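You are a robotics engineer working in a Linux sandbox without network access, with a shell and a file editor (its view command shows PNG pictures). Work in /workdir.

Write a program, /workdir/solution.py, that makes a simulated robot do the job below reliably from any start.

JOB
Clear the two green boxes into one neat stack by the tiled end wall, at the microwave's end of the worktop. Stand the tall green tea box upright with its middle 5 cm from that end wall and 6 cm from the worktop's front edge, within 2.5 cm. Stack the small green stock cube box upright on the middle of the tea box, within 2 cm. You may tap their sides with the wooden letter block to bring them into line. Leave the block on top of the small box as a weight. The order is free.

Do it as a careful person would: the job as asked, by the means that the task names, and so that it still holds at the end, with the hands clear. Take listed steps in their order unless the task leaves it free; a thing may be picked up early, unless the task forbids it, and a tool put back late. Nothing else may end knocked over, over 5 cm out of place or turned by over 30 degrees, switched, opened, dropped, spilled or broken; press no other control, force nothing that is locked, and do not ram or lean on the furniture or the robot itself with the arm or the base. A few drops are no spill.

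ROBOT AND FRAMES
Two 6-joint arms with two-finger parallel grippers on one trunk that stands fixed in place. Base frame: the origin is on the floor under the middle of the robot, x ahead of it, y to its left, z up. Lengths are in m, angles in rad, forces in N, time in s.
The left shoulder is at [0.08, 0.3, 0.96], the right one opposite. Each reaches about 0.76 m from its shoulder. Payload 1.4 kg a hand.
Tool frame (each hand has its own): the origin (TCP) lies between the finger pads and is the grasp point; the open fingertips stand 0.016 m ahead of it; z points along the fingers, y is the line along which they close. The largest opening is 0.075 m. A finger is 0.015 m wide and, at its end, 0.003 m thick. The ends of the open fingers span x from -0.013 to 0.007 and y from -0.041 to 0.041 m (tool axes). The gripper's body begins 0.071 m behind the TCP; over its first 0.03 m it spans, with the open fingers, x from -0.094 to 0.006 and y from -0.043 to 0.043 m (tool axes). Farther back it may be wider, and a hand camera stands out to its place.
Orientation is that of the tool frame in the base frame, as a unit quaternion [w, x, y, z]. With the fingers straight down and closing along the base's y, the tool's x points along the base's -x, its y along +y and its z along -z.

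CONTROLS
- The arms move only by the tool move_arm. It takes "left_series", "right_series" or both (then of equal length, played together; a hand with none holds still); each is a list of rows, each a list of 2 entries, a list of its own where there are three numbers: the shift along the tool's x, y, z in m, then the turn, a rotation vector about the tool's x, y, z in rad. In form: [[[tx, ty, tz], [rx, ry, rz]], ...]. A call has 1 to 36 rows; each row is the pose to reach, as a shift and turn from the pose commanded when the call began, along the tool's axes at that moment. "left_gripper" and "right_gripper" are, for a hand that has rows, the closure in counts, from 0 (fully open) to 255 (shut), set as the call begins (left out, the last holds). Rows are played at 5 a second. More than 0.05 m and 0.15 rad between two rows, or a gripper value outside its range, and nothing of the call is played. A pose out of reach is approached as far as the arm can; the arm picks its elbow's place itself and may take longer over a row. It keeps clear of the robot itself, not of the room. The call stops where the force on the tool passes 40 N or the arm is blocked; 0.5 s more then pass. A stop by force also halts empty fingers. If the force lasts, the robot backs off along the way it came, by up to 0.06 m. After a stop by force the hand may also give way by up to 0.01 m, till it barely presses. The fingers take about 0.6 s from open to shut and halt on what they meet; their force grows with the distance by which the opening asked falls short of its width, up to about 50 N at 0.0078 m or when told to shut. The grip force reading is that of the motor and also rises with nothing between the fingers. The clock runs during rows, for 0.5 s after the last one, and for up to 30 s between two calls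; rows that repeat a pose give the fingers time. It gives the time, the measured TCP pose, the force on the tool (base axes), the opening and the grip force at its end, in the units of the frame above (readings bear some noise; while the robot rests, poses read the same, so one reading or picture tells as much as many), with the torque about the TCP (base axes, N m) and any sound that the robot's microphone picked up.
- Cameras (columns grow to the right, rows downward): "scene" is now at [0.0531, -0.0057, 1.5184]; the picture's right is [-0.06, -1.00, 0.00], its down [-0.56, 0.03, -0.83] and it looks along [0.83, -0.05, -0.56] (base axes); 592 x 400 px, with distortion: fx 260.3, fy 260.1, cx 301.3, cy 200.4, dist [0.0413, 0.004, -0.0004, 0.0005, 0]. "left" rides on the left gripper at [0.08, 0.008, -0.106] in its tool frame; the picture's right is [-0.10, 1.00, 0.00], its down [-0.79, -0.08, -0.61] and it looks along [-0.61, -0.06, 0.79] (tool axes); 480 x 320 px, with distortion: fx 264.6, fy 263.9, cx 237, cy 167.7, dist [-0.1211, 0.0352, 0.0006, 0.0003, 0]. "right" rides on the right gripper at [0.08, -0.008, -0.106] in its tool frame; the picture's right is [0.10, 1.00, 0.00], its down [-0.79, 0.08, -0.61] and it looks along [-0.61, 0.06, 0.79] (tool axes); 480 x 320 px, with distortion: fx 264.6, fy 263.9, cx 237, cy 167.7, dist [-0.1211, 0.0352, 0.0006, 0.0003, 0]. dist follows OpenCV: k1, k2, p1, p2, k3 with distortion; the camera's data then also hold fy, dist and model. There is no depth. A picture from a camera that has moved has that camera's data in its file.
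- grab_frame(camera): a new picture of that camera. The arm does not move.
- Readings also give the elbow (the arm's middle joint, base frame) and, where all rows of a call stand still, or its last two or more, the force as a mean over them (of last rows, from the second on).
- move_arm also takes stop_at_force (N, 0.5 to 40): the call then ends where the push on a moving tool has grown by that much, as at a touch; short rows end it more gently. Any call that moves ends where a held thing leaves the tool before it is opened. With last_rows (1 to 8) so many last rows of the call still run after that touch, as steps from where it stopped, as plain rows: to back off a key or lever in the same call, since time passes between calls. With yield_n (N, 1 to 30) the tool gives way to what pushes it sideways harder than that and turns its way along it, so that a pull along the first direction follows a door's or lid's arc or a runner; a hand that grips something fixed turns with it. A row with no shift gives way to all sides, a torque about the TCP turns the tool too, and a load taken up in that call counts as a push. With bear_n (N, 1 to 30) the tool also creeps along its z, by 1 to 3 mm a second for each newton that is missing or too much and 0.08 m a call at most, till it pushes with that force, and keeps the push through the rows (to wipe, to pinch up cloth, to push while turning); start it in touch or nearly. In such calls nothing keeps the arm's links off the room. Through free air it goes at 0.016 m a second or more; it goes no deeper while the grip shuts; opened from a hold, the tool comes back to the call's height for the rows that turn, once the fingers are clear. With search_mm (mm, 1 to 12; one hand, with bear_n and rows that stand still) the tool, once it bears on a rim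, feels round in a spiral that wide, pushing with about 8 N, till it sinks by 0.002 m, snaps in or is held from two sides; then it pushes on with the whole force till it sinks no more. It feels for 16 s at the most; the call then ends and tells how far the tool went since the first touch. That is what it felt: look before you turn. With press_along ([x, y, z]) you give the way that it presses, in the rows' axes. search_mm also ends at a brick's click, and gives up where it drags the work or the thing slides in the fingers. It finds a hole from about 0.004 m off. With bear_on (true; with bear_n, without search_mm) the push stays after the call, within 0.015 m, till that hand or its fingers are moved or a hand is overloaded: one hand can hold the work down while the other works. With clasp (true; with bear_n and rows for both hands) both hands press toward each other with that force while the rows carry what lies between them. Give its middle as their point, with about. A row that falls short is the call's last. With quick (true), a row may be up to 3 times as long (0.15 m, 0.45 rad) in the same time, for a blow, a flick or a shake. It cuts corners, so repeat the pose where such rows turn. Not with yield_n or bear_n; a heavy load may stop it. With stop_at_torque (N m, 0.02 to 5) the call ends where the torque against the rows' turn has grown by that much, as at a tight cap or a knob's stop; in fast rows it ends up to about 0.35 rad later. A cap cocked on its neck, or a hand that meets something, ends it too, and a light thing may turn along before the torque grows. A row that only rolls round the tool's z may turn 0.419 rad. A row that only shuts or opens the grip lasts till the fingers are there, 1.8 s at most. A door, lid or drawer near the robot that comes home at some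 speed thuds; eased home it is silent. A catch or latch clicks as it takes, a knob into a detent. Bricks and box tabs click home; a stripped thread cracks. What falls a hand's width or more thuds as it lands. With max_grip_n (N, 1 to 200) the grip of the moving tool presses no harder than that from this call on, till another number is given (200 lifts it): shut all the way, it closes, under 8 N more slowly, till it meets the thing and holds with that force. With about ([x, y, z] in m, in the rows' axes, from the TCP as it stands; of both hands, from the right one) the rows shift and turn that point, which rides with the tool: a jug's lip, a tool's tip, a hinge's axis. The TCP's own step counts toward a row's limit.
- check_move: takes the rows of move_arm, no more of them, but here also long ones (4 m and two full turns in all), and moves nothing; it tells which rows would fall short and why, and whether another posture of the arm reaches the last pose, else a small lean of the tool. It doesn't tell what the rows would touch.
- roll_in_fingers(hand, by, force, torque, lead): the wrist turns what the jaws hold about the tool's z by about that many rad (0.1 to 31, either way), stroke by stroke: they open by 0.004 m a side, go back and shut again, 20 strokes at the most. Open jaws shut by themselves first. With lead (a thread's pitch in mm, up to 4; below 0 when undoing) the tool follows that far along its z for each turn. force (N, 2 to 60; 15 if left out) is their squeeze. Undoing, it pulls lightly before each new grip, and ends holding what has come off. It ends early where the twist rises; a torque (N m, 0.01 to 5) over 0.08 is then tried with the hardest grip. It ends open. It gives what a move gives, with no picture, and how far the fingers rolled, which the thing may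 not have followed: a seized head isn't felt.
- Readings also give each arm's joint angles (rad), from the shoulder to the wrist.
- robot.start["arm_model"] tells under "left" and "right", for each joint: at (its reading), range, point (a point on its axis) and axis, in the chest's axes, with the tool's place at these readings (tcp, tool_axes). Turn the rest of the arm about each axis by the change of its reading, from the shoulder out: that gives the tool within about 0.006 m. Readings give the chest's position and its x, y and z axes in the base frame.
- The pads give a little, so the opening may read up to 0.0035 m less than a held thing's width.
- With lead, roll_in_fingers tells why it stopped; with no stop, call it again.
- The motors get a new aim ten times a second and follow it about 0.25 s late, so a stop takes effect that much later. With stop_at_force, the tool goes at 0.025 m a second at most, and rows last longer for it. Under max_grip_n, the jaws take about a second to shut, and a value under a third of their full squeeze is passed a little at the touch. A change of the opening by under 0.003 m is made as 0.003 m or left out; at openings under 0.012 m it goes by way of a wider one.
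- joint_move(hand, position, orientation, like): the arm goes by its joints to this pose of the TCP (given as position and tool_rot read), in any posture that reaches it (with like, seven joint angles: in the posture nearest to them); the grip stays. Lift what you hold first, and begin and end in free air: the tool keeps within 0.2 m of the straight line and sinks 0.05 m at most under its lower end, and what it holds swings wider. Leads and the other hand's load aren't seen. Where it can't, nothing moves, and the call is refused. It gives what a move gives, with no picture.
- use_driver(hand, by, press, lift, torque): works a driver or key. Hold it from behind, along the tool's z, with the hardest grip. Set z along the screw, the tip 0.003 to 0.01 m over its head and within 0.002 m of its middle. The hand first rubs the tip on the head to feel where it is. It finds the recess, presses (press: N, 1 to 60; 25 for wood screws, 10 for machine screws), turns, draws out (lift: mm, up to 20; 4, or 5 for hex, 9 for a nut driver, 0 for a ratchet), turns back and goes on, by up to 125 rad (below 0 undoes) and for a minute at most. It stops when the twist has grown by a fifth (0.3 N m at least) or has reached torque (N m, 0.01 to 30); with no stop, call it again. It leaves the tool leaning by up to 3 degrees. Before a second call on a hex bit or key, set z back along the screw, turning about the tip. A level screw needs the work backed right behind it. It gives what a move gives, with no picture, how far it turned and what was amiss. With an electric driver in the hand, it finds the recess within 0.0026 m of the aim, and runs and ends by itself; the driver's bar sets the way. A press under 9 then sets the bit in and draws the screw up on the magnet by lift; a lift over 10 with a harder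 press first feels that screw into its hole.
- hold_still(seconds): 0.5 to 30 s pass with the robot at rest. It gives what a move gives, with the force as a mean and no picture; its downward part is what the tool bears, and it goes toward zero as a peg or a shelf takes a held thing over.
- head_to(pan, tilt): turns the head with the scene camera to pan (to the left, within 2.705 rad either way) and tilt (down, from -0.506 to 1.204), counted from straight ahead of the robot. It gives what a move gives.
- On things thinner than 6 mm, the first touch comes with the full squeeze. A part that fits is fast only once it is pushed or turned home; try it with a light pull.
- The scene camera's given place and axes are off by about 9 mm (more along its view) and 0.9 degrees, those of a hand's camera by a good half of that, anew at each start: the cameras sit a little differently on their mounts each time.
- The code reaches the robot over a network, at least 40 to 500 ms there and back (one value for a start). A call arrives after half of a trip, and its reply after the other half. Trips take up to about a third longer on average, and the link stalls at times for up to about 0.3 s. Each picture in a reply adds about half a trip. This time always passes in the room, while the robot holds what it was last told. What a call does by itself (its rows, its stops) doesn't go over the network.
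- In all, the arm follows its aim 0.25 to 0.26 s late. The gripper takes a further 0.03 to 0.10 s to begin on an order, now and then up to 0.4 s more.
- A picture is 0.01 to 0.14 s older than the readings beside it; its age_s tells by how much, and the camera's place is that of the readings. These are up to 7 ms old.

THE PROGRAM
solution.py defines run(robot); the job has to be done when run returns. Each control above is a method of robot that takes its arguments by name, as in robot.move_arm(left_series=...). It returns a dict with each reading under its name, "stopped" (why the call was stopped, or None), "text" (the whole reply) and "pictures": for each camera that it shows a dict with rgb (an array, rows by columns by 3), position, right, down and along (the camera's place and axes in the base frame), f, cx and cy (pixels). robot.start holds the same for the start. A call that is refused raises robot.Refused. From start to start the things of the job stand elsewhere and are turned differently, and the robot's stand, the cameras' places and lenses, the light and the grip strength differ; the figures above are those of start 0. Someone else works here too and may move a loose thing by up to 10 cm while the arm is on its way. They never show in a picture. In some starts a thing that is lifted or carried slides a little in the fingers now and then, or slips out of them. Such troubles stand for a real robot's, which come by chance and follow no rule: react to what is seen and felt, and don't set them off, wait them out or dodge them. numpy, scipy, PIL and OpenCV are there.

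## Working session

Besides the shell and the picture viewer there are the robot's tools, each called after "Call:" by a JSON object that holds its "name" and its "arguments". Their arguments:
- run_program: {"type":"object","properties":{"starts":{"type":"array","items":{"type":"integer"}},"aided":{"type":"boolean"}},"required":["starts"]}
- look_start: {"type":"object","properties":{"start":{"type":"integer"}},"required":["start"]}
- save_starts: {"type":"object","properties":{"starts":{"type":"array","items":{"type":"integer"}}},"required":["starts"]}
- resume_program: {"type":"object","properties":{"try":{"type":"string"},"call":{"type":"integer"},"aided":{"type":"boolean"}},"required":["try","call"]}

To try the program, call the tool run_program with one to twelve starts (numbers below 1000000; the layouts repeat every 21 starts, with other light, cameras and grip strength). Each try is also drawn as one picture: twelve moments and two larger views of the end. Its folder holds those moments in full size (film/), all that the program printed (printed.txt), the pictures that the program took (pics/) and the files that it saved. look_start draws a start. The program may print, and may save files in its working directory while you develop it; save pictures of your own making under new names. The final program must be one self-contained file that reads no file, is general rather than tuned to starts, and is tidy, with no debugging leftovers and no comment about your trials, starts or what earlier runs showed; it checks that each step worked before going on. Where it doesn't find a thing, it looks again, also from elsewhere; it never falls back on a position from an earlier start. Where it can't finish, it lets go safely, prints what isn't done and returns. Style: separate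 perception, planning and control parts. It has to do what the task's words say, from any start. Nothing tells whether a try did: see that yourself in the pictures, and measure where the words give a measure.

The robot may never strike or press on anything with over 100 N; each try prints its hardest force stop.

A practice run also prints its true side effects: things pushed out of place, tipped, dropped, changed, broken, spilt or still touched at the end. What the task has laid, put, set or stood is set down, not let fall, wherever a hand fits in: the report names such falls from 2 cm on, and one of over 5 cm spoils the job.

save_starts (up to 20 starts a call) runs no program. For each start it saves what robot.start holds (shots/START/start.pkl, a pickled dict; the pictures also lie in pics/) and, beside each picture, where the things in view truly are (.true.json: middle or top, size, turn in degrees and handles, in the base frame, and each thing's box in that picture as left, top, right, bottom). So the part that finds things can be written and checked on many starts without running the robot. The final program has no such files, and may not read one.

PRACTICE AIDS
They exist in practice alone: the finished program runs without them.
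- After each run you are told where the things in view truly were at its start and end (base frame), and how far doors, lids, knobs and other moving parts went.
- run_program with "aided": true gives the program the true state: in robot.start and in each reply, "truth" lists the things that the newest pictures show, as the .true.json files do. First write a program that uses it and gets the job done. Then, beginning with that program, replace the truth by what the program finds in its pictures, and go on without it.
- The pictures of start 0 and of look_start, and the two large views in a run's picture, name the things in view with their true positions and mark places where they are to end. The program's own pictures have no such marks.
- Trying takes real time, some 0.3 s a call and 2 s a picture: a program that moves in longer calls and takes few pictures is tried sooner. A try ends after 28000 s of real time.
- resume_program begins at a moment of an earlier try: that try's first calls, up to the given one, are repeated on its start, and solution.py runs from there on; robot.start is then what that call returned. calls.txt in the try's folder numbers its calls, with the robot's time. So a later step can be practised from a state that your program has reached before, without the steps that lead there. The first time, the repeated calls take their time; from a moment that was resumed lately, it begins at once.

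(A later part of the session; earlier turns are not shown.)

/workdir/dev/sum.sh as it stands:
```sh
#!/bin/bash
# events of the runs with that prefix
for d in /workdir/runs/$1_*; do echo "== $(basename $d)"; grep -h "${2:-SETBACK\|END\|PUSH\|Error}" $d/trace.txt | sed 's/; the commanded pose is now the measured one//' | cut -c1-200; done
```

Call:
{"name": "run_program", "arguments": {"starts": [1,2,5,12,17,6], "aided": true}}

```text
start 1: the program ran to its end; ended at 746 s after 610 calls; force stops 0; side effects: none; picture: runs/011_start1/film.png
truly, at the start (base frame, m): box of peppermint tea middle [0.651, 0.034, 0.975], turned -175.0 degrees; worktop over the washer top [0.831, 0.154, 0.91], turned -180.0 degrees; box of stock cubes middle [0.582, -0.416, 0.94], turned -180.0 degrees; letter block a middle [0.583, -0.169, 0.93], turned 61.0 degrees; washing machine power button middle [0.478, 0.314, 0.787], slid to -0.0 (shut 0.0, open 0.003); washing machine start button middle [0.478, 0.279, 0.745], slid to -0.0 (shut 0.0, open 0.003); washing machine programme dial middle [0.471, 0.521, 0.765], turned to 0.0 degrees (shut 0.0, open 240.0); stop button middle [0.732, -0.459, 0.953], slid to -0.0 (shut 0.0, open 0.002); door middle [0.748, -0.266, 1.043], turned to 0.0 degrees (shut 0.0, open 100.0); start button middle [0.732, -0.503, 0.953], slid to -0.0 (shut 0.0, open 0.002); time dial middle [0.723, -0.481, 1.048], turned to 0.0 degrees (shut 0.0, open 330.0); back door thumb-turn middle [0.45, -0.71, 0.95], turned to 90.0 degrees (shut 90.0, open 0.0); back door handle middle [0.411, -0.692, 1.07], turned to -0.0 degrees (shut 0.0, open 40.0)
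truly, at the end (base frame, m): box of peppermint tea middle [0.584, -0.471, 0.975], turned 169.0 degrees; worktop over the washer top [0.831, 0.154, 0.91], turned -180.0 degrees; box of stock cubes middle [0.58, -0.475, 1.07], turned 169.0 degrees; letter block a middle [0.574, -0.479, 1.12], turned 80.0 degrees; washing machine power button middle [0.478, 0.314, 0.787], slid to -0.0 (shut 0.0, open 0.003); washing machine start button middle [0.478, 0.279, 0.745], slid to -0.0 (shut 0.0, open 0.003); back door handle middle [0.411, -0.692, 1.07], turned to -0.0 degrees (shut 0.0, open 40.0); back door thumb-turn middle [0.45, -0.71, 0.95], turned to 90.0 degrees (shut 90.0, open 0.0); stop button middle [0.732, -0.459, 0.953], slid to -0.0 (shut 0.0, open 0.002); time dial middle [0.723, -0.481, 1.048], turned to 0.0 degrees (shut 0.0, open 330.0)
truly, parts that move: washing machine power button slides from 0 (shut) to 3 (open) mm: -0 at the start, -0 to -0 on the way, -0 at the end; washing machine start button slides from 0 (shut) to 3 (open) mm: -0 at the start, -0 to -0 on the way, -0 at the end; washing machine programme dial turns from 0 (shut) to 240 (open) degrees: 0 at the start, 0 to 0 on the way, 0 at the end; stop button slides from 0 (shut) to 2 (open) mm: -0 at the start, -0 to -0 on the way, -0 at the end; door turns from 0 (shut) to 100 (open) degrees: 0 at the start, 0 to 0 on the way, 0 at the end; start button slides from 0 (shut) to 2 (open) mm: -0 at the start, -0 to -0 on the way, -0 at the end; time dial turns from 0 (shut) to 330 (open) degrees: 0 at the start, 0 to 0 on the way, 0 at the end; back door thumb-turn turns from 90 (shut) to 0 (open) degrees: 90 at the start, 90 to 90 on the way, 90 at the end
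Setback: the hand does not get to the tea box
Setback: the hand does not get to the tea box
Setback: the hand does not get to the tea box
Setback: the hand does not get to the tea box
Setback: the hand does not get to the tea box
Setback: the tea box has slid in the fingers
Setback: the right hand is held back
Setback: stopped in row 9 (right hand): the held thing left the tool; the commanded pose is now the measured one
Setback: stopped in row 9 (right hand): the held thing left the tool; the commanded pose is now the measured one
Done: the stack stands, with the block on top.

start 2: the program ran to its end; ended at 267 s after 192 calls; force stops 0; side effects: none; picture: runs/011_start2/film.png
truly, at the start (base frame, m): box of peppermint tea middle [0.583, 0.033, 0.975], turned 180.0 degrees; worktop over the washer top [0.781, 0.154, 0.91], turned -180.0 degrees; letter block a middle [0.542, -0.173, 0.93], turned -117.0 degrees; washing machine power button middle [0.428, 0.314, 0.787], slid to -0.0 (shut 0.0, open 0.003); washing machine start button middle [0.428, 0.279, 0.745], slid to -0.0 (shut 0.0, open 0.003); washing machine programme dial middle [0.421, 0.521, 0.765], turned to 0.0 degrees (shut 0.0, open 240.0); door middle [0.698, -0.266, 1.043], turned to 0.0 degrees (shut 0.0, open 100.0); time dial middle [0.673, -0.481, 1.048], turned to 0.0 degrees (shut 0.0, open 330.0); back door thumb-turn middle [0.4, -0.71, 0.95], turned to 90.0 degrees (shut 90.0, open 0.0); washing machine detergent drawer middle [0.494, 0.693, 0.757], slid to 0.0 (shut 0.0, open 0.16); back door handle middle [0.361, -0.692, 1.07], turned to -0.0 degrees (shut 0.0, open 40.0)
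truly, at the end (base frame, m): box of peppermint tea middle [0.537, -0.481, 0.975], turned 165.0 degrees; worktop over the washer top [0.781, 0.154, 0.91], turned -180.0 degrees; box of stock cubes middle [0.536, -0.483, 1.07], turned 167.0 degrees; letter block a middle [0.529, -0.481, 1.12], turned -102.0 degrees; washing machine power button middle [0.428, 0.314, 0.787], slid to -0.0 (shut 0.0, open 0.003); washing machine start button middle [0.428, 0.279, 0.745], slid to -0.0 (shut 0.0, open 0.003); washing machine programme dial middle [0.421, 0.521, 0.765], turned to 0.0 degrees (shut 0.0, open 240.0); back door handle middle [0.361, -0.692, 1.07], turned to -0.0 degrees (shut 0.0, open 40.0); back door thumb-turn middle [0.4, -0.71, 0.95], turned to 90.0 degrees (shut 90.0, open 0.0); stop button middle [0.682, -0.459, 0.953], slid to -0.0 (shut 0.0, open 0.002); door middle [0.698, -0.266, 1.043], turned to 0.0 degrees (shut 0.0, open 100.0); time dial middle [0.673, -0.481, 1.048], turned to 0.0 degrees (shut 0.0, open 330.0); start button middle [0.682, -0.503, 0.953], slid to -0.0 (shut 0.0, open 0.002); washing machine detergent drawer middle [0.494, 0.693, 0.757], slid to 0.0 (shut 0.0, open 0.16)
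truly, parts that move: washing machine power button slides from 0 (shut) to 3 (open) mm: -0 at the start, -0 to -0 on the way, -0 at the end; washing machine start button slides from 0 (shut) to 3 (open) mm: -0 at the start, -0 to -0 on the way, -0 at the end; washing machine programme dial turns from 0 (shut) to 240 (open) degrees: 0 at the start, 0 to 0 on the way, 0 at the end; door turns from 0 (shut) to 100 (open) degrees: 0 at the start, 0 to 0 on the way, 0 at the end; time dial turns from 0 (shut) to 330 (open) degrees: 0 at the start, 0 to 0 on the way, 0 at the end; back door thumb-turn turns from 90 (shut) to 0 (open) degrees: 90 at the start, 90 to 90 on the way, 90 at the end; washing machine detergent drawer slides from 0 (shut) to 160 (open) mm: 0 at the start, 0 to 0 on the way, 0 at the end; back door handle turns from 0 (shut) to 40 (open) degrees: -0 at the start, -0 to -0 on the way, -0 at the end
Done: the stack stands, with the block on top.

start 5: the program ran to its end; ended at 690 s after 354 calls; force stops 0; side effects: none; picture: runs/011_start5/film.png
truly, at the start (base frame, m): box of peppermint tea middle [0.658, 0.073, 0.975], turned 98.0 degrees; worktop over the washer top [0.831, 0.154, 0.91], turned -180.0 degrees; box of stock cubes middle [0.567, -0.33, 0.94], turned -180.0 degrees; letter block a middle [0.626, -0.095, 0.93], turned -164.0 degrees; washing machine power button middle [0.478, 0.314, 0.787], slid to -0.0 (shut 0.0, open 0.003); washing machine start button middle [0.478, 0.279, 0.745], slid to -0.0 (shut 0.0, open 0.003); washing machine programme dial middle [0.471, 0.521, 0.765], turned to 0.0 degrees (shut 0.0, open 240.0); stop button middle [0.732, -0.459, 0.953], slid to -0.0 (shut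 0.0, open 0.002); door middle [0.748, -0.266, 1.043], turned to 0.0 degrees (shut 0.0, open 100.0); start button middle [0.732, -0.503, 0.953], slid to -0.0 (shut 0.0, open 0.002); time dial middle [0.723, -0.481, 1.048], turned to 0.0 degrees (shut 0.0, open 330.0); back door thumb-turn middle [0.45, -0.71, 0.95], turned to 90.0 degrees (shut 90.0, open 0.0); back door handle middle [0.411, -0.692, 1.07], turned to -0.0 degrees (shut 0.0, open 40.0); washing machine detergent drawer middle [0.544, 0.693, 0.757], slid to 0.0 (shut 0.0, open 0.16)
truly, at the end (base frame, m): box of peppermint tea middle [0.587, 0.001, 0.975], turned 179.0 degrees; worktop over the washer top [0.831, 0.154, 0.91], turned -180.0 degrees; box of stock cubes middle [0.686, -0.294, 0.94], turned -179.0 degrees; letter block a middle [0.686, -0.174, 0.93], turned -179.0 degrees; washing machine power button middle [0.478, 0.314, 0.787], slid to -0.0 (shut 0.0, open 0.003); washing machine start button middle [0.478, 0.279, 0.745], slid to -0.0 (shut 0.0, open 0.003); back door handle middle [0.411, -0.692, 1.07], turned to -0.0 degrees (shut 0.0, open 40.0); back door thumb-turn middle [0.45, -0.71, 0.95], turned to 90.0 degrees (shut 90.0, open 0.0); stop button middle [0.732, -0.459, 0.953], slid to -0.0 (shut 0.0, open 0.002)
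truly, parts that move: washing machine power button slides from 0 (shut) to 3 (open) mm: -0 at the start, -0 to -0 on the way, -0 at the end; washing machine start button slides from 0 (shut) to 3 (open) mm: -0 at the start, -0 to -0 on the way, -0 at the end; washing machine programme dial turns from 0 (shut) to 240 (open) degrees: 0 at the start, 0 to 0 on the way, 0 at the end; stop button slides from 0 (shut) to 2 (open) mm: -0 at the start, -0 to -0 on the way, -0 at the end; door turns from 0 (shut) to 100 (open) degrees: 0 at the start, 0 to 0 on the way, 0 at the end; start button slides from 0 (shut) to 2 (open) mm: -0 at the start, -0 to -0 on the way, -0 at the end; time dial turns from 0 (shut) to 330 (open) degrees: 0 at the start, 0 to 0 on the way, 0 at the end; back door thumb-turn turns from 90 (shut) to 0 (open) degrees: 90 at the start, 90 to 90 on the way, 90 at the end
Setback: the tea box has slid in the fingers
Setback: the tea box has slid in the fingers
Setback: the right hand is held back
Setback: the right hand is held back
Setback: the right hand is held back
Setback: the right hand is held back
Setback: the right hand is held back
Setback: the right hand is held back
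Setback: the right hand is held back
Setback: the right hand is held back
Setback: the right hand is held back
Setback: the right hand is held back
Setback: the right hand is held back
Setback: the right hand is held back
Setback: the right hand is held back
Setback: the right hand is held back
Setback: the right hand is held back
Setback: the right hand is held back
Setback: the right hand is held back
Not done: the tea box, the stock cube box, the letter block not in place.

start 12: the program ran to its end; ended at 305 s after 223 calls; force stops 0; side effects: none; picture: runs/011_start12/film.png
truly, at the start (base frame, m): box of peppermint tea middle [0.626, 0.007, 0.975], turned -87.0 degrees; worktop over the washer top [0.781, 0.154, 0.91], turned -180.0 degrees; letter block a middle [0.562, -0.107, 0.93], turned -74.0 degrees; washing machine power button middle [0.428, 0.314, 0.787], slid to -0.0 (shut 0.0, open 0.003); washing machine start button middle [0.428, 0.279, 0.745], slid to -0.0 (shut 0.0, open 0.003); washing machine programme dial middle [0.421, 0.521, 0.765], turned to 0.0 degrees (shut 0.0, open 240.0); door middle [0.698, -0.266, 1.043], turned to 0.0 degrees (shut 0.0, open 100.0); time dial middle [0.673, -0.481, 1.048], turned to 0.0 degrees (shut 0.0, open 330.0); back door thumb-turn middle [0.4, -0.71, 0.95], turned to 90.0 degrees (shut 90.0, open 0.0); washing machine detergent drawer middle [0.494, 0.693, 0.757], slid to 0.0 (shut 0.0, open 0.16); back door handle middle [0.361, -0.692, 1.07], turned to -0.0 degrees (shut 0.0, open 40.0)
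truly, at the end (base frame, m): box of peppermint tea middle [0.537, -0.483, 0.975], turned -16.0 degrees; worktop over the washer top [0.781, 0.154, 0.91], turned -180.0 degrees; box of stock cubes middle [0.534, -0.482, 1.07], turned 166.0 degrees; letter block a middle [0.53, -0.479, 1.12], turned -102.0 degrees; washing machine power button middle [0.428, 0.314, 0.787], slid to -0.0 (shut 0.0, open 0.003); washing machine start button middle [0.428, 0.279, 0.745], slid to -0.0 (shut 0.0, open 0.003); washing machine programme dial middle [0.421, 0.521, 0.765], turned to 0.0 degrees (shut 0.0, open 240.0); back door handle middle [0.361, -0.692, 1.07], turned to -0.0 degrees (shut 0.0, open 40.0); back door thumb-turn middle [0.4, -0.71, 0.95], turned to 90.0 degrees (shut 90.0, open 0.0); stop button middle [0.682, -0.459, 0.953], slid to -0.0 (shut 0.0, open 0.002); door middle [0.698, -0.266, 1.043], turned to 0.0 degrees (shut 0.0, open 100.0); time dial middle [0.673, -0.481, 1.048], turned to 0.0 degrees (shut 0.0, open 330.0); start button middle [0.682, -0.503, 0.953], slid to -0.0 (shut 0.0, open 0.002)
truly, parts that move: washing machine power button slides from 0 (shut) to 3 (open) mm: -0 at the start, -0 to -0 on the way, -0 at the end; washing machine start button slides from 0 (shut) to 3 (open) mm: -0 at the start, -0 to -0 on the way, -0 at the end; washing machine programme dial turns from 0 (shut) to 240 (open) degrees: 0 at the start, 0 to 0 on the way, 0 at the end; door turns from 0 (shut) to 100 (open) degrees: 0 at the start, 0 to 0 on the way, 0 at the end; time dial turns from 0 (shut) to 330 (open) degrees: 0 at the start, 0 to 0 on the way, 0 at the end; back door thumb-turn turns from 90 (shut) to 0 (open) degrees: 90 at the start, 90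 to 90 on the way, 90 at the end; washing machine detergent drawer slides from 0 (shut) to 160 (open) mm: 0 at the start, 0 to 0 on the way, 0 at the end; back door handle turns from 0 (shut) to 40 (open) degrees: -0 at the start, -0 to -0 on the way, -0 at the end
Done: the stack stands, with the block on top.

start 17: the program ran to its end; ended at 140 s after 95 calls; force stops 0; side effects: none; picture: runs/011_start17/film.png
truly, at the start (base frame, m): box of peppermint tea middle [0.67, 0.07, 0.975], turned -99.0 degrees; worktop over the washer top [0.831, 0.154, 0.91], turned -180.0 degrees; box of stock cubes middle [0.583, -0.31, 0.94], turned -180.0 degrees; letter block a middle [0.625, -0.214, 0.93], turned 67.0 degrees; washing machine power button middle [0.478, 0.314, 0.787], slid to -0.0 (shut 0.0, open 0.003); washing machine start button middle [0.478, 0.279, 0.745], slid to -0.0 (shut 0.0, open 0.003); washing machine programme dial middle [0.471, 0.521, 0.765], turned to 0.0 degrees (shut 0.0, open 240.0); stop button middle [0.732, -0.459, 0.953], slid to -0.0 (shut 0.0, open 0.002); door middle [0.748, -0.266, 1.043], turned to 0.0 degrees (shut 0.0, open 100.0); start button middle [0.732, -0.503, 0.953], slid to -0.0 (shut 0.0, open 0.002); time dial middle [0.723, -0.481, 1.048], turned to 0.0 degrees (shut 0.0, open 330.0); washing machine detergent drawer middle [0.544, 0.693, 0.757], slid to 0.0 (shut 0.0, open 0.16); back door handle middle [0.411, -0.692, 1.07], turned to -0.0 degrees (shut 0.0, open 40.0)
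truly, at the end (base frame, m): box of peppermint tea middle [0.702, -0.033, 0.975], turned -53.0 degrees; worktop over the washer top [0.831, 0.154, 0.91], turned -180.0 degrees; box of stock cubes middle [0.687, -0.328, 0.94], turned -180.0 degrees; letter block a middle [0.679, -0.177, 0.93], turned 97.0 degrees; washing machine power button middle [0.478, 0.314, 0.787], slid to -0.0 (shut 0.0, open 0.003); washing machine start button middle [0.478, 0.279, 0.745], slid to -0.0 (shut 0.0, open 0.003); back door handle middle [0.411, -0.692, 1.07], turned to -0.0 degrees (shut 0.0, open 40.0); back door thumb-turn middle [0.45, -0.71, 0.95], turned to 90.0 degrees (shut 90.0, open 0.0)
truly, parts that move: washing machine power button slides from 0 (shut) to 3 (open) mm: -0 at the start, -0 to -0 on the way, -0 at the end; washing machine start button slides from 0 (shut) to 3 (open) mm: -0 at the start, -0 to -0 on the way, -0 at the end; washing machine programme dial turns from 0 (shut) to 240 (open) degrees: 0 at the start, 0 to 0 on the way, 0 at the end; stop button slides from 0 (shut) to 2 (open) mm: -0 at the start, -0 to -0 on the way, -0 at the end; door turns from 0 (shut) to 100 (open) degrees: 0 at the start, 0 to 0 on the way, 0 at the end; start button slides from 0 (shut) to 2 (open) mm: -0 at the start, -0 to -0 on the way, -0 at the end; time dial turns from 0 (shut) to 330 (open) degrees: 0 at the start, 0 to 0 on the way, 0 at the end; washing machine detergent drawer slides from 0 (shut) to 160 (open) mm: 0 at the start, 0 to 0 on the way, 0 at the end
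Not done: the tea box, the stock cube box, the letter block not in place.

start 6: the program ran to its end; ended at 451 s after 320 calls; force stops 0; side effects: none; picture: runs/011_start6/film.png
truly, at the start (base frame, m): box of peppermint tea middle [0.61, 0.056, 0.975], turned -85.0 degrees; worktop over the washer top [0.781, 0.204, 0.91], turned -180.0 degrees; box of stock cubes middle [0.522, -0.228, 0.94], turned -180.0 degrees; letter block a middle [0.583, -0.087, 0.93], turned -50.0 degrees; washing machine power button middle [0.428, 0.364, 0.787], slid to -0.0 (shut 0.0, open 0.003); washing machine start button middle [0.428, 0.329, 0.745], slid to -0.0 (shut 0.0, open 0.003); washing machine programme dial middle [0.421, 0.571, 0.765], turned to 0.0 degrees (shut 0.0, open 240.0); back door handle middle [0.361, -0.642, 1.07], turned to -0.0 degrees (shut 0.0, open 40.0); stop button middle [0.682, -0.409, 0.953], slid to -0.0 (shut 0.0, open 0.002); start button middle [0.682, -0.453, 0.953], slid to -0.0 (shut 0.0, open 0.002); time dial middle [0.673, -0.431, 1.048], turned to 0.0 degrees (shut 0.0, open 330.0); door middle [0.698, -0.216, 1.043], turned to 0.0 degrees (shut 0.0, open 100.0)
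truly, at the end (base frame, m): box of peppermint tea middle [0.54, -0.437, 0.975], turned -15.0 degrees; worktop over the washer top [0.781, 0.204, 0.91], turned -180.0 degrees; box of stock cubes middle [0.536, -0.436, 1.07], turned 167.0 degrees; letter block a middle [0.531, -0.436, 1.12], turned -101.0 degrees; washing machine power button middle [0.428, 0.364, 0.787], slid to -0.0 (shut 0.0, open 0.003); washing machine start button middle [0.428, 0.329, 0.745], slid to -0.0 (shut 0.0, open 0.003); back door handle middle [0.361, -0.642, 1.07], turned to -0.0 degrees (shut 0.0, open 40.0); back door thumb-turn middle [0.4, -0.66, 0.95], turned to 90.0 degrees (shut 90.0, open 0.0); stop button middle [0.682, -0.409, 0.953], slid to -0.0 (shut 0.0, open 0.002); time dial middle [0.673, -0.431, 1.048], turned to 0.0 degrees (shut 0.0, open 330.0); start button middle [0.682, -0.453, 0.953], slid to -0.0 (shut 0.0, open 0.002); door middle [0.698, -0.216, 1.043], turned to 0.0 degrees (shut 0.0, open 100.0); back door middle [0.083, -0.716, 0.993], turned to 0.0 degrees (shut 0.0, open 80.0)
truly, parts that move: washing machine power button slides from 0 (shut) to 3 (open) mm: -0 at the start, -0 to -0 on the way, -0 at the end; washing machine start button slides from 0 (shut) to 3 (open) mm: -0 at the start, -0 to -0 on the way, -0 at the end; washing machine programme dial turns from 0 (shut) to 240 (open) degrees: 0 at the start, 0 to 0 on the way, 0 at the end; back door handle turns from 0 (shut) to 40 (open) degrees: -0 at the start, -0 to -0 on the way, -0 at the end; stop button slides from 0 (shut) to 2 (open) mm: -0 at the start, -0 to -0 on the way, -0 at the end; start button slides from 0 (shut) to 2 (open) mm: -0 at the start, -0 to -0 on the way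, -0 at the end; time dial turns from 0 (shut) to 330 (open) degrees: 0 at the start, 0 to 0 on the way, 0 at the end; door turns from 0 (shut) to 100 (open) degrees: 0 at the start, 0 to 0 on the way, 0 at the end
Setback: the tea box has slid in the fingers
Setback: the tea box is not where it was
Setback: the tea box has slid in the fingers
Setback: the tea box has slid in the fingers
Setback: the right hand is held back
Done: the stack stands, with the block on top.
```

```bash
cd /workdir; dev/sum.sh 011 | grep -v "held back" | cut -c1-170; n=$(grep -n "does not get" runs/011_start1/trace.txt | head -1 | cut -d: -f1); sed -n "$((n-24)),$((n))p" runs/011_start1/trace.txt | cut -c1-130
```

```text
== 011_start1
116 137.5 SETBACK the hand does not get to the tea box | te[651 34 975] y-175 t0 st[686 -284 940] y-180 t0 bl[683 -170 930] y89 t0
146 173.0 SETBACK the hand does not get to the tea box | te[651 34 975] y-175 t0 st[686 -284 940] y-180 t0 bl[683 -170 930] y89 t0
176 208.5 SETBACK the hand does not get to the tea box | te[651 34 975] y-175 t0 st[686 -284 940] y-180 t0 bl[683 -170 930] y89 t0
206 244.1 SETBACK the hand does not get to the tea box | te[651 34 975] y-175 t0 st[686 -284 940] y-180 t0 bl[683 -170 930] y89 t0
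236 279.9 SETBACK the hand does not get to the tea box | te[651 34 975] y-175 t0 st[686 -284 940] y-180 t0 bl[683 -170 930] y89 t0
292 342.6 SETBACK the tea box has slid in the fingers | te[573 37 980] y166 t3 st[686 -284 940] y-180 t0 bl[683 -170 930] y89 t0
486 581.6 SETBACK stopped in row 9 (right hand): the held thing left the tool | te[583 -470 975] y168 t0 st[608 -350 940] y171 t0 bl[683 -170 930] y89 t0
508 613.5 SETBACK stopped in row 9 (right hand): the held thing left the tool | te[583 -470 975] y168 t0 st[610 -344 940] y166 t0 bl[683 -170 930] y89 t0
610 745.3 END te[584 -471 975] y169 t0 st[580 -475 1070] y169 t0 bl[574 -479 1120] y80 t0 cpu 30
== 011_start12
 74  98.3 PUSH tea left to [632 -38] yaw 123 | te[626 7 975] y-87 t0 st[635 -290 940] y-179 t0 bl[626 -171 930] y-89 t0
223 304.7 END te[537 -483 975] y-16 t0 st[534 -482 1070] y166 t0 bl[530 -479 1120] y-102 t0 cpu 16
== 011_start17
 62  78.3 PUSH tea left to [686 -18] yaw 140 | te[670 70 975] y-99 t0 st[687 -328 940] y-180 t0 bl[679 -177 930] y97 t0
 77 108.7 PUSH tea left to [703 -26] yaw 141 | te[679 34 975] y-80 t0 st[687 -328 940] y-180 t0 bl[679 -177 930] y97 t0
 95 135.0 END te[702 -33 975] y-53 t0 st[687 -328 940] y-180 t0 bl[679 -177 930] y97 t0 cpu 15
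== 011_start2
192 266.9 END te[537 -481 975] y165 t0 st[536 -483 1070] y167 t0 bl[529 -481 1120] y-102 t0 cpu 13
== 011_start5
 67 110.3 PUSH tea left to [663 28] yaw 128 | te[658 73 975] y98 t0 st[686 -294 940] y-179 t0 bl[686 -174 930] y-179 t0
 83 141.2 PUSH tea left to [670 25] yaw 133 | te[660 70 975] y100 t0 st[686 -294 940] y-179 t0 bl[686 -174 930] y-179 t0
 96 167.3 PUSH tea left to [671 21] yaw 133 | te[660 68 975] y102 t0 st[686 -294 940] y-179 t0 bl[686 -174 930] y-179 t0
111 196.3 PUSH tea left to [674 16] yaw 134 | te[662 65 975] y104 t0 st[686 -294 940] y-179 t0 bl[686 -174 930] y-179 t0
121 218.9 PUSH tea left to [677 13] yaw 136 | te[663 62 975] y106 t0 st[686 -294 940] y-179 t0 bl[686 -174 930] y-179 t0
132 243.2 PUSH tea left to [684 7] yaw 140 | te[666 56 975] y109 t0 st[686 -294 940] y-179 t0 bl[686 -174 930] y-179 t0
144 269.1 PUSH tea left to [683 15] yaw 134 | te[670 51 975] y113 t0 st[686 -294 940] y-179 t0 bl[686 -174 930] y-179 t0
155 292.6 PUSH tea left to [693 7] yaw 142 | te[676 42 975] y119 t0 st[686 -294 940] y-179 t0 bl[686 -174 930] y-179 t0
191 354.1 SETBACK the tea box has slid in the fingers | te[682 28 986] y132 t1 st[686 -294 940] y-179 t0 bl[686 -174 930] y-179 t0
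215 397.2 SETBACK the tea box has slid in the fingers | te[678 29 986] y132 t1 st[686 -294 940] y-179 t0 bl[686 -174 930] y-179 t0
354 689.3 END te[587 1 975] y179 t0 st[686 -294 940] y-179 t0 bl[686 -174 930] y-179 t0 cpu 30
== 011_start6
 55  79.5 PUSH tea left to [613 16] yaw 124 | te[610 56 975] y-85 t0 st[632 -241 940] y-180 t0 bl[629 -118 930] y-89 t0
 81 120.2 SETBACK the tea box has slid in the fingers | te[620 15 989] y-57 t1 st[632 -241 940] y-180 t0 bl[629 -118 930] y-89 t0
 96 144.1 SETBACK the tea box is not where it was | te[591 -35 975] y-57 t0 st[632 -241 940] y-180 t0 bl[629 -118 930] y-89 t0
143 209.4 SETBACK the tea box has slid in the fingers | te[536 -25 993] y-2 t0 st[632 -241 940] y-180 t0 bl[629 -118 930] y-89 t0
175 253.3 SETBACK the tea box has slid in the fingers | te[536 -436 982] y-14 t1 st[632 -241 940] y-180 t0 bl[629 -118 930] y-89 t0
320 450.4 END te[540 -437 975] y-15 t0 st[536 -436 1070] y167 t0 bl[531 -436 1120] y-101 t0 cpu 23
 93 117.0     move r [585 38 1024] err [-2 -1 -2] [1 -2 1] lead [4 -3 -5] F [-0 -1 2]
 94 118.0     move r [585 38 1024] err [0 -0 -6] [1 -1 0] lead [5 -2 1] F [-5 -3 -1]
 95 119.0     move r [585 38 1024] err [1 0 -1] [1 -2 -0] lead [5 -1 -0] F [-4 -4 -1]
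 96 120.1     move r [585 38 1024] err [1 1 -1] [1 -2 -0] lead [6 -0 1] F [-2 -2 -1]
 97 121.1     move r [585 38 1024] err [3 2 2] [2 -2 -0] lead [5 -1 -0] F [-4 -3 -0]
 98 121.1   look#25 right ['tea'] -> tea | cor[-2 5] te[-1 7 0] -2 st[3 6 -0] 0 bl[1 7 0] 2
 99 122.4     move r [585 38 1024] err [4 3 15] [2 -3 -0] lead [4 -3 14] F [3 2 -1]
100 123.6     move r [585 38 1024] err [3 1 12] [2 -2 -0] lead [5 -2 8] F [-2 -2 -2]
101 124.7     move r [585 38 1024] err [3 1 11] [1 -2 -0] lead [6 -1 3] F [-6 -5 -2]
102 125.7     move r [585 38 1024] err [2 1 12] [1 -2 -0] lead [6 -0 -2] F [-3 -3 -1]
103 126.8     move r [585 38 1024] err [3 1 8] [1 -2 -0] lead [6 -1 -2] F [-4 -4 -1]
104 126.8   look#26 right ['tea'] -> tea | cor[-2 5] te[-1 7 0] -2 st[3 6 -0] 0 bl[1 6 0] 2
105 128.1     move r [585 38 1024] err [4 1 8] [1 -2 -1] lead [5 -1 1] F [-1 0 0]
106 129.1     move r [585 38 1024] err [4 1 8] [2 -2 -1] lead [5 -2 4] F [0 0 0]
107 130.1     move r [585 38 1024] err [4 1 8] [1 -2 -0] lead [5 -1 3] F [1 1 -0]
108 131.1     move r [585 38 1024] err [3 2 8] [1 -2 -0] lead [5 -1 3] F [0 0 2]
109 132.2     move r [585 38 1024] err [4 1 8] [1 -2 -0] lead [5 -1 3] F [0 0 2]
110 132.2   look#27 right ['tea'] -> tea | cor[-2 5] te[-1 7 0] -2 st[3 6 -0] 0 bl[1 6 0] 2
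111 133.4     move r [585 37 1024] err [4 1 8] [1 -2 -1] lead [5 -1 5] F [2 1 1]
112 134.4     move r [585 37 1024] err [4 1 8] [2 -2 -1] lead [4 -1 6] F [1 0 -0]
113 135.4     move r [585 37 1024] err [4 1 8] [2 -2 -1] lead [4 -1 7] F [0 -1 -1]
114 136.4     move r [585 37 1024] err [4 0 9] [1 -2 -1] lead [4 -1 7] F [3 2 1]
115 137.5     move r [585 37 1024] err [4 1 9] [1 -2 -1] lead [4 -1 7] F [2 2 -0]
116 137.5   look#28 right ['tea'] -> tea | cor[-2 5] te[-1 7 0] -2 st[3 6 -0] 0 bl[1 6 0] 2
116 137.5 SETBACK the hand does not get to the tea box | te[651 34 975] y-175 t0 st[686 -284 940] y-180 t0 bl[683 -170 930] y89 t0
```

```bash
cd /workdir; n=$(grep -n "held back" runs/011_start5/trace.txt | head -1 | cut -d: -f1); sed -n "$((n-8)),$((n+14))p" runs/011_start5/trace.txt | cut -c1-130; echo; n=$(grep -n "slid in" runs/011_start5/trace.txt | head -1 | cut -d: -f1); sed -n "$((n-8)),$((n))p" runs/011_start5/trace.txt | cut -c1-150
```

```text
251 465.0     move l [310 330 960] err [-3 6 2] [1 -1 0] lead [-1 -3 -2] F [-1 -1 1]
251 465.0  survey
252 465.0   look#73 scene ['stock', 'block', 'tea'] -> block,edge,stock,tea,wall | cor[5 -13] te[6 -7 0] -0 st[7 -10 -1] -0 bl[5 -
252 465.0 TRANSFER tea right az-1 p75 to [588 -495 975] m6 | te[587 1 975] y179 t0 st[686 -294 940] y-179 t0 bl[686 -174 930] y-17
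253 468.1     grip r 75 ->74.6 0.2
254 471.9     move r [472 -3 1049] err [-11 -3 -11] [2 -4 1] lead [10 6 10] F [-3 -5 -2]
255 473.5     move r [472 -3 1049] err [-6 -6 -18] [2 -3 -1] lead [12 2 10] F [-4 -3 -2]
256 475.0     move r [472 -3 1049] err [-2 -9 -22] [1 -3 -2] lead [11 3 9] F [-3 -3 -2]
256 475.0 SETBACK the right hand is held back | te[587 1 975] y179 t0 st[686 -294 940] y-179 t0 bl[686 -174 930] y-179 t0
256 475.0  withdraw
257 478.4     move r [310 -330 960] err [-1 -3 -27] [1 -5 -0] lead [-2 2 27] F [2 -0 0]
257 478.4  survey
258 478.4   look#74 scene ['stock', 'block', 'tea'] -> block,edge,stock,tea,wall | cor[5 -13] te[6 -7 0] -1 st[7 -10 -1] -0 bl[5 -
258 478.4 TRANSFER tea right az-2 p75 to [588 -495 975] m6 | te[587 1 975] y179 t0 st[686 -294 940] y-179 t0 bl[686 -174 930] y-17
259 481.3     grip r 75 ->74.6 0.0
260 485.1     move r [472 -3 1049] err [-9 -2 -11] [2 -4 1] lead [8 5 10] F [-3 -5 -2]
261 486.7     move r [472 -3 1049] err [-5 -3 -19] [2 -3 -0] lead [11 1 10] F [-3 -4 -2]
262 488.3     move r [472 -3 1049] err [0 -8 -23] [1 -3 -2] lead [9 2 10] F [-4 -3 -2]
262 488.3 SETBACK the right hand is held back | te[587 1 975] y179 t0 st[686 -294 940] y-179 t0 bl[686 -174 930] y-179 t0
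262 488.3  withdraw
263 491.7     move r [310 -330 960] err [-1 -4 -27] [1 -5 -0] lead [-2 3 26] F [4 -1 2]
263 491.7  survey
264 491.7   look#75 scene ['stock', 'block', 'tea'] -> block,edge,stock,tea,wall | cor[5 -13] te[6 -7 0] -1 st[7 -9 -1] -0 bl[5 -9

184 343.1   look#54 left ['tea'] -> block,stock,tea,wall | cor[4 -15] te[5 -8 -1] -2 st[8 -11 -0] -0 bl[5 -10 0] -0
185 345.9     move l [687 30 1009] err [-3 -2 4] [-0 -0 -0] lead [1 -1 -6] F [-7 2 -0]
186 347.2     move l [687 30 1009] err [-0 -2 -0] [-0 0 -0] lead [1 1 -6] F [-8 2 -1]
187 347.2   look#55 left ['tea'] -> block,stock,wall | cor[5 -15] te[5 -8 -1] -2 st[8 -11 -0] 0 bl[5 -10 0] -0
188 351.2     grip l 0 ->63.8 8.5
189 352.7     move l [684 29 1026] err [-2 -2 -10] [-0 1 -0] lead [-1 -0 18] F [7 -1 -1] tea [683 27 980] y132 t1
190 354.1     move l [684 29 1026] err [-1 -0 -4] [0 1 -0] lead [0 -0 21] F [0 -0 -2] tea [682 28 986] y132 t1
191 354.1   look#56 left ['tea'] -> block,stock,tea,wall | cor[5 -15] te*[4 -5 -15] -0 st[8 -11 -0] 0 bl[6 -10 0] -0
191 354.1 SETBACK the tea box has slid in the fingers | te[682 28 986] y132 t1 st[686 -294 940] y-179 t0 bl[686 -174 930] y-179 t0
```

```bash
cd /workdir; wc -l src/*.py; cat build.sh; cat src/a_geometry.py
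```

```text
  166 src/a_geometry.py
  392 src/b_vision.py
  328 src/c_world.py
  431 src/d_plan.py
  324 src/e_control.py
   76 src/z_record.py
 1717 total
#!/bin/bash
# build.sh [final]
cd /workdir
python - "$1" <<'PY'
import glob,sys
parts=[open(f).read().strip('\n') for f in sorted(glob.glob('src/[a-y]_*.py'))]
if sys.argv[1]!='final': parts.append(open('src/z_record.py').read().strip('\n'))
open('solution.py','w').write('\n\n\n'.join(parts)+'\n')
PY
python -c "import ast;ast.parse(open('/workdir/solution.py').read())" && wc -l solution.py
"""Stacks the tea box, the stock cube box and the letter block in the corner of the worktop."""

import contextlib
import functools
import itertools
import math
from collections import namedtuple

import cv2
import numpy as np

# =====================================================================================
# What is known beforehand, and small geometry helpers
# =====================================================================================

TOP = 0.91                  # height of the worktop
SLAB = 0.038                # height of its front face
SIZES = {
    "tea": np.array([0.075, 0.065, 0.13]),
    "stock": np.array([0.07, 0.04, 0.06]),
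    "block": np.array([0.04, 0.04, 0.04]),
}
HANDS = ("left", "right")
X, Y, Z = np.eye(3)
DEG = np.pi / 180


def turn(rotation_vector):
    return cv2.Rodrigues(np.asarray(rotation_vector, float))[0]


def turn_vector(rotation):
    return cv2.Rodrigues(np.ascontiguousarray(rotation[:3, :3]))[0].ravel()


def frame(rotation=None, position=(0, 0, 0)):
    """A pose as a 4 x 4 matrix."""
    pose = np.eye(4)
    if rotation is not None:
        pose[:3, :3] = rotation
    pose[:3, 3] = position
    return pose


def twist(six):
    """The pose made of a shift and a rotation vector."""
    return frame(turn(six[3:]), six[:3])


def inverse(pose):
    return frame(pose[:3, :3].T, -pose[:3, :3].T @ pose[:3, 3])


def apply(pose, points):
    return points @ pose[:3, :3].T + pose[:3, 3]


def shifted(pose, shift):
    return frame(pose[:3, :3], pose[:3, 3] + shift)


def turned(pose, rotation_vector):
    """The pose turned about its own origin, by a rotation vector in the outer frame."""
    return frame(turn(rotation_vector) @ pose[:3, :3], pose[:3, 3])


def from_quaternion(quaternion):
    w, vector = quaternion[0], np.array(quaternion[1:], float)
    length = np.linalg.norm(vector)
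    return turn(vector * 2 * np.arctan2(length, w) / max(length, 1e-12))


def corners(size):
    return np.array(list(itertools.product((-0.5, 0.5), repeat=3))) * size


def distance_between(first, second):
    return np.linalg.norm(first[:3, 3] - second[:3, 3])


def angle_between(first, second):
    cosine = (np.trace(first[:3, :3].T @ second[:3, :3]) - 1) / 2
    return math.acos(min(1.0, max(-1.0, cosine)))


def wrapped(angle, period=2 * np.pi):
    return (angle + period / 2) % period - period / 2


def ladder(extent, step):
    """Evenly spaced values around zero that cover -extent to extent."""
    count = int(extent / step + 0.5)
    return np.arange(-count, count + 1) * step


def heading(azimuth):
    return np.array([math.cos(azimuth), math.sin(azimuth), 0.0])


def hand_axes(azimuth, pitch, roll=0.0):
    """Tool axes for fingers that point toward azimuth, raised by pitch from straight down."""
    along = math.sin(pitch) * heading(azimuth) - math.cos(pitch) * Z
    across = heading(azimuth + np.pi / 2)
    under = -math.cos(pitch) * heading(azimuth) - math.sin(pitch) * Z
    return np.column_stack([under, across, along]) @ turn(roll * Z)


def upward_axis(pose):
    """Which of a box's axes is nearest to upright."""
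    return int(np.argmax(np.abs(pose[2, :3])))


def half_height(name, pose):
    return np.abs(pose[2, :3]) @ SIZES[name] / 2


def squared(pose, direction):
    """A box's pose, turned as little as makes one of its faces look along that direction."""
    nearness = direction @ pose[:3, :3]
    axis = int(np.argmax(np.abs(nearness)))
    lean = np.cross(pose[:3, axis] * np.sign(nearness[axis]), direction)
    sine = np.linalg.norm(lean)
    return turned(pose, lean * math.asin(min(sine, 1.0)) / max(sine, 1e-9))


def resting(name, pose, support):
    """The pose levelled and set on a support of that height."""
    pose = squared(pose, Z)
    return shifted(pose, Z * (support + half_height(name, pose) - pose[2, 3]))


Posture = namedtuple("Posture", "slack angles points axes")
UPPER_ARM, FOREARM, WRIST_LINK, ELBOW_SET = 0.264, 0.2523, 0.074, 0.2405
JOINT_RANGES = ((-1.53, 2.05), (0.04, 3.05), (-1.53, 1.53), (-1.53, 1.53), (-2.05, 2.05))


def solve_arm(hand, tool):
    """Where an arm's joints lie for a tool pose, and its slack to the limits of reach (roughly, in m)."""
    base = np.array([0.06, 0.3 if hand == "left" else -0.3, 0.96])
    along = tool[:3, 2]
    wrist = tool[:3, 3] - 0.1664 * along - 0.044 * tool[:3, 0]
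    azimuth = math.atan2(wrist[1] - base[1], wrist[0] - base[0])
    out, side = heading(azimuth), heading(azimuth + np.pi / 2)
    yaw, rise = math.asin(max(-1.0, min(1.0, along @ side))), math.atan2(along[2], along @ out)
    link_normal = math.sin(rise) * out - math.cos(rise) * Z
    shoulder = base + 0.02 * out
    bend_point = wrist - WRIST_LINK * (math.cos(rise) * out + math.sin(rise) * Z)
    run, climb = (bend_point - shoulder) @ out, bend_point[2] - shoulder[2]
    span = math.hypot(run, climb)
    bend = math.acos(max(-1.0, min(1.0, (span ** 2 - UPPER_ARM ** 2 - FOREARM ** 2) / (2 * UPPER_ARM * FOREARM))))
    lift = math.atan2(climb, run) + math.atan2(FOREARM * math.sin(bend), UPPER_ARM + FOREARM * math.cos(bend))
    elbow = shoulder + UPPER_ARM * (math.cos(lift) * out + math.sin(lift) * Z)
    roll = math.atan2(-tool[:3, 1] @ link_normal, tool[:3, 0] @ link_normal)
    angles = (np.pi / 2 - lift, bend + ELBOW_SET, lift - bend - rise - ELBOW_SET, yaw, roll)
    room = min(min(angle - low, high - angle) for angle, (low, high) in zip(angles, JOINT_RANGES))
    return Posture(min(UPPER_ARM + FOREARM - span, 0.12 * room), np.array([azimuth, *angles]),
                   np.array([base, shoulder, elbow, bend_point, wrist, wrist]),
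                   np.array([Z, side, side, side, link_normal, along]))


def joint_levers(hand, tool):
    """For each joint, the shift and turn of the tool (in its own axes) that one radian makes."""
    posture = solve_arm(hand, tool)
    return np.hstack([np.cross(posture.axes, tool[:3, 3] - posture.points) @ tool[:3, :3], posture.axes @ tool[:3, :3]])
```

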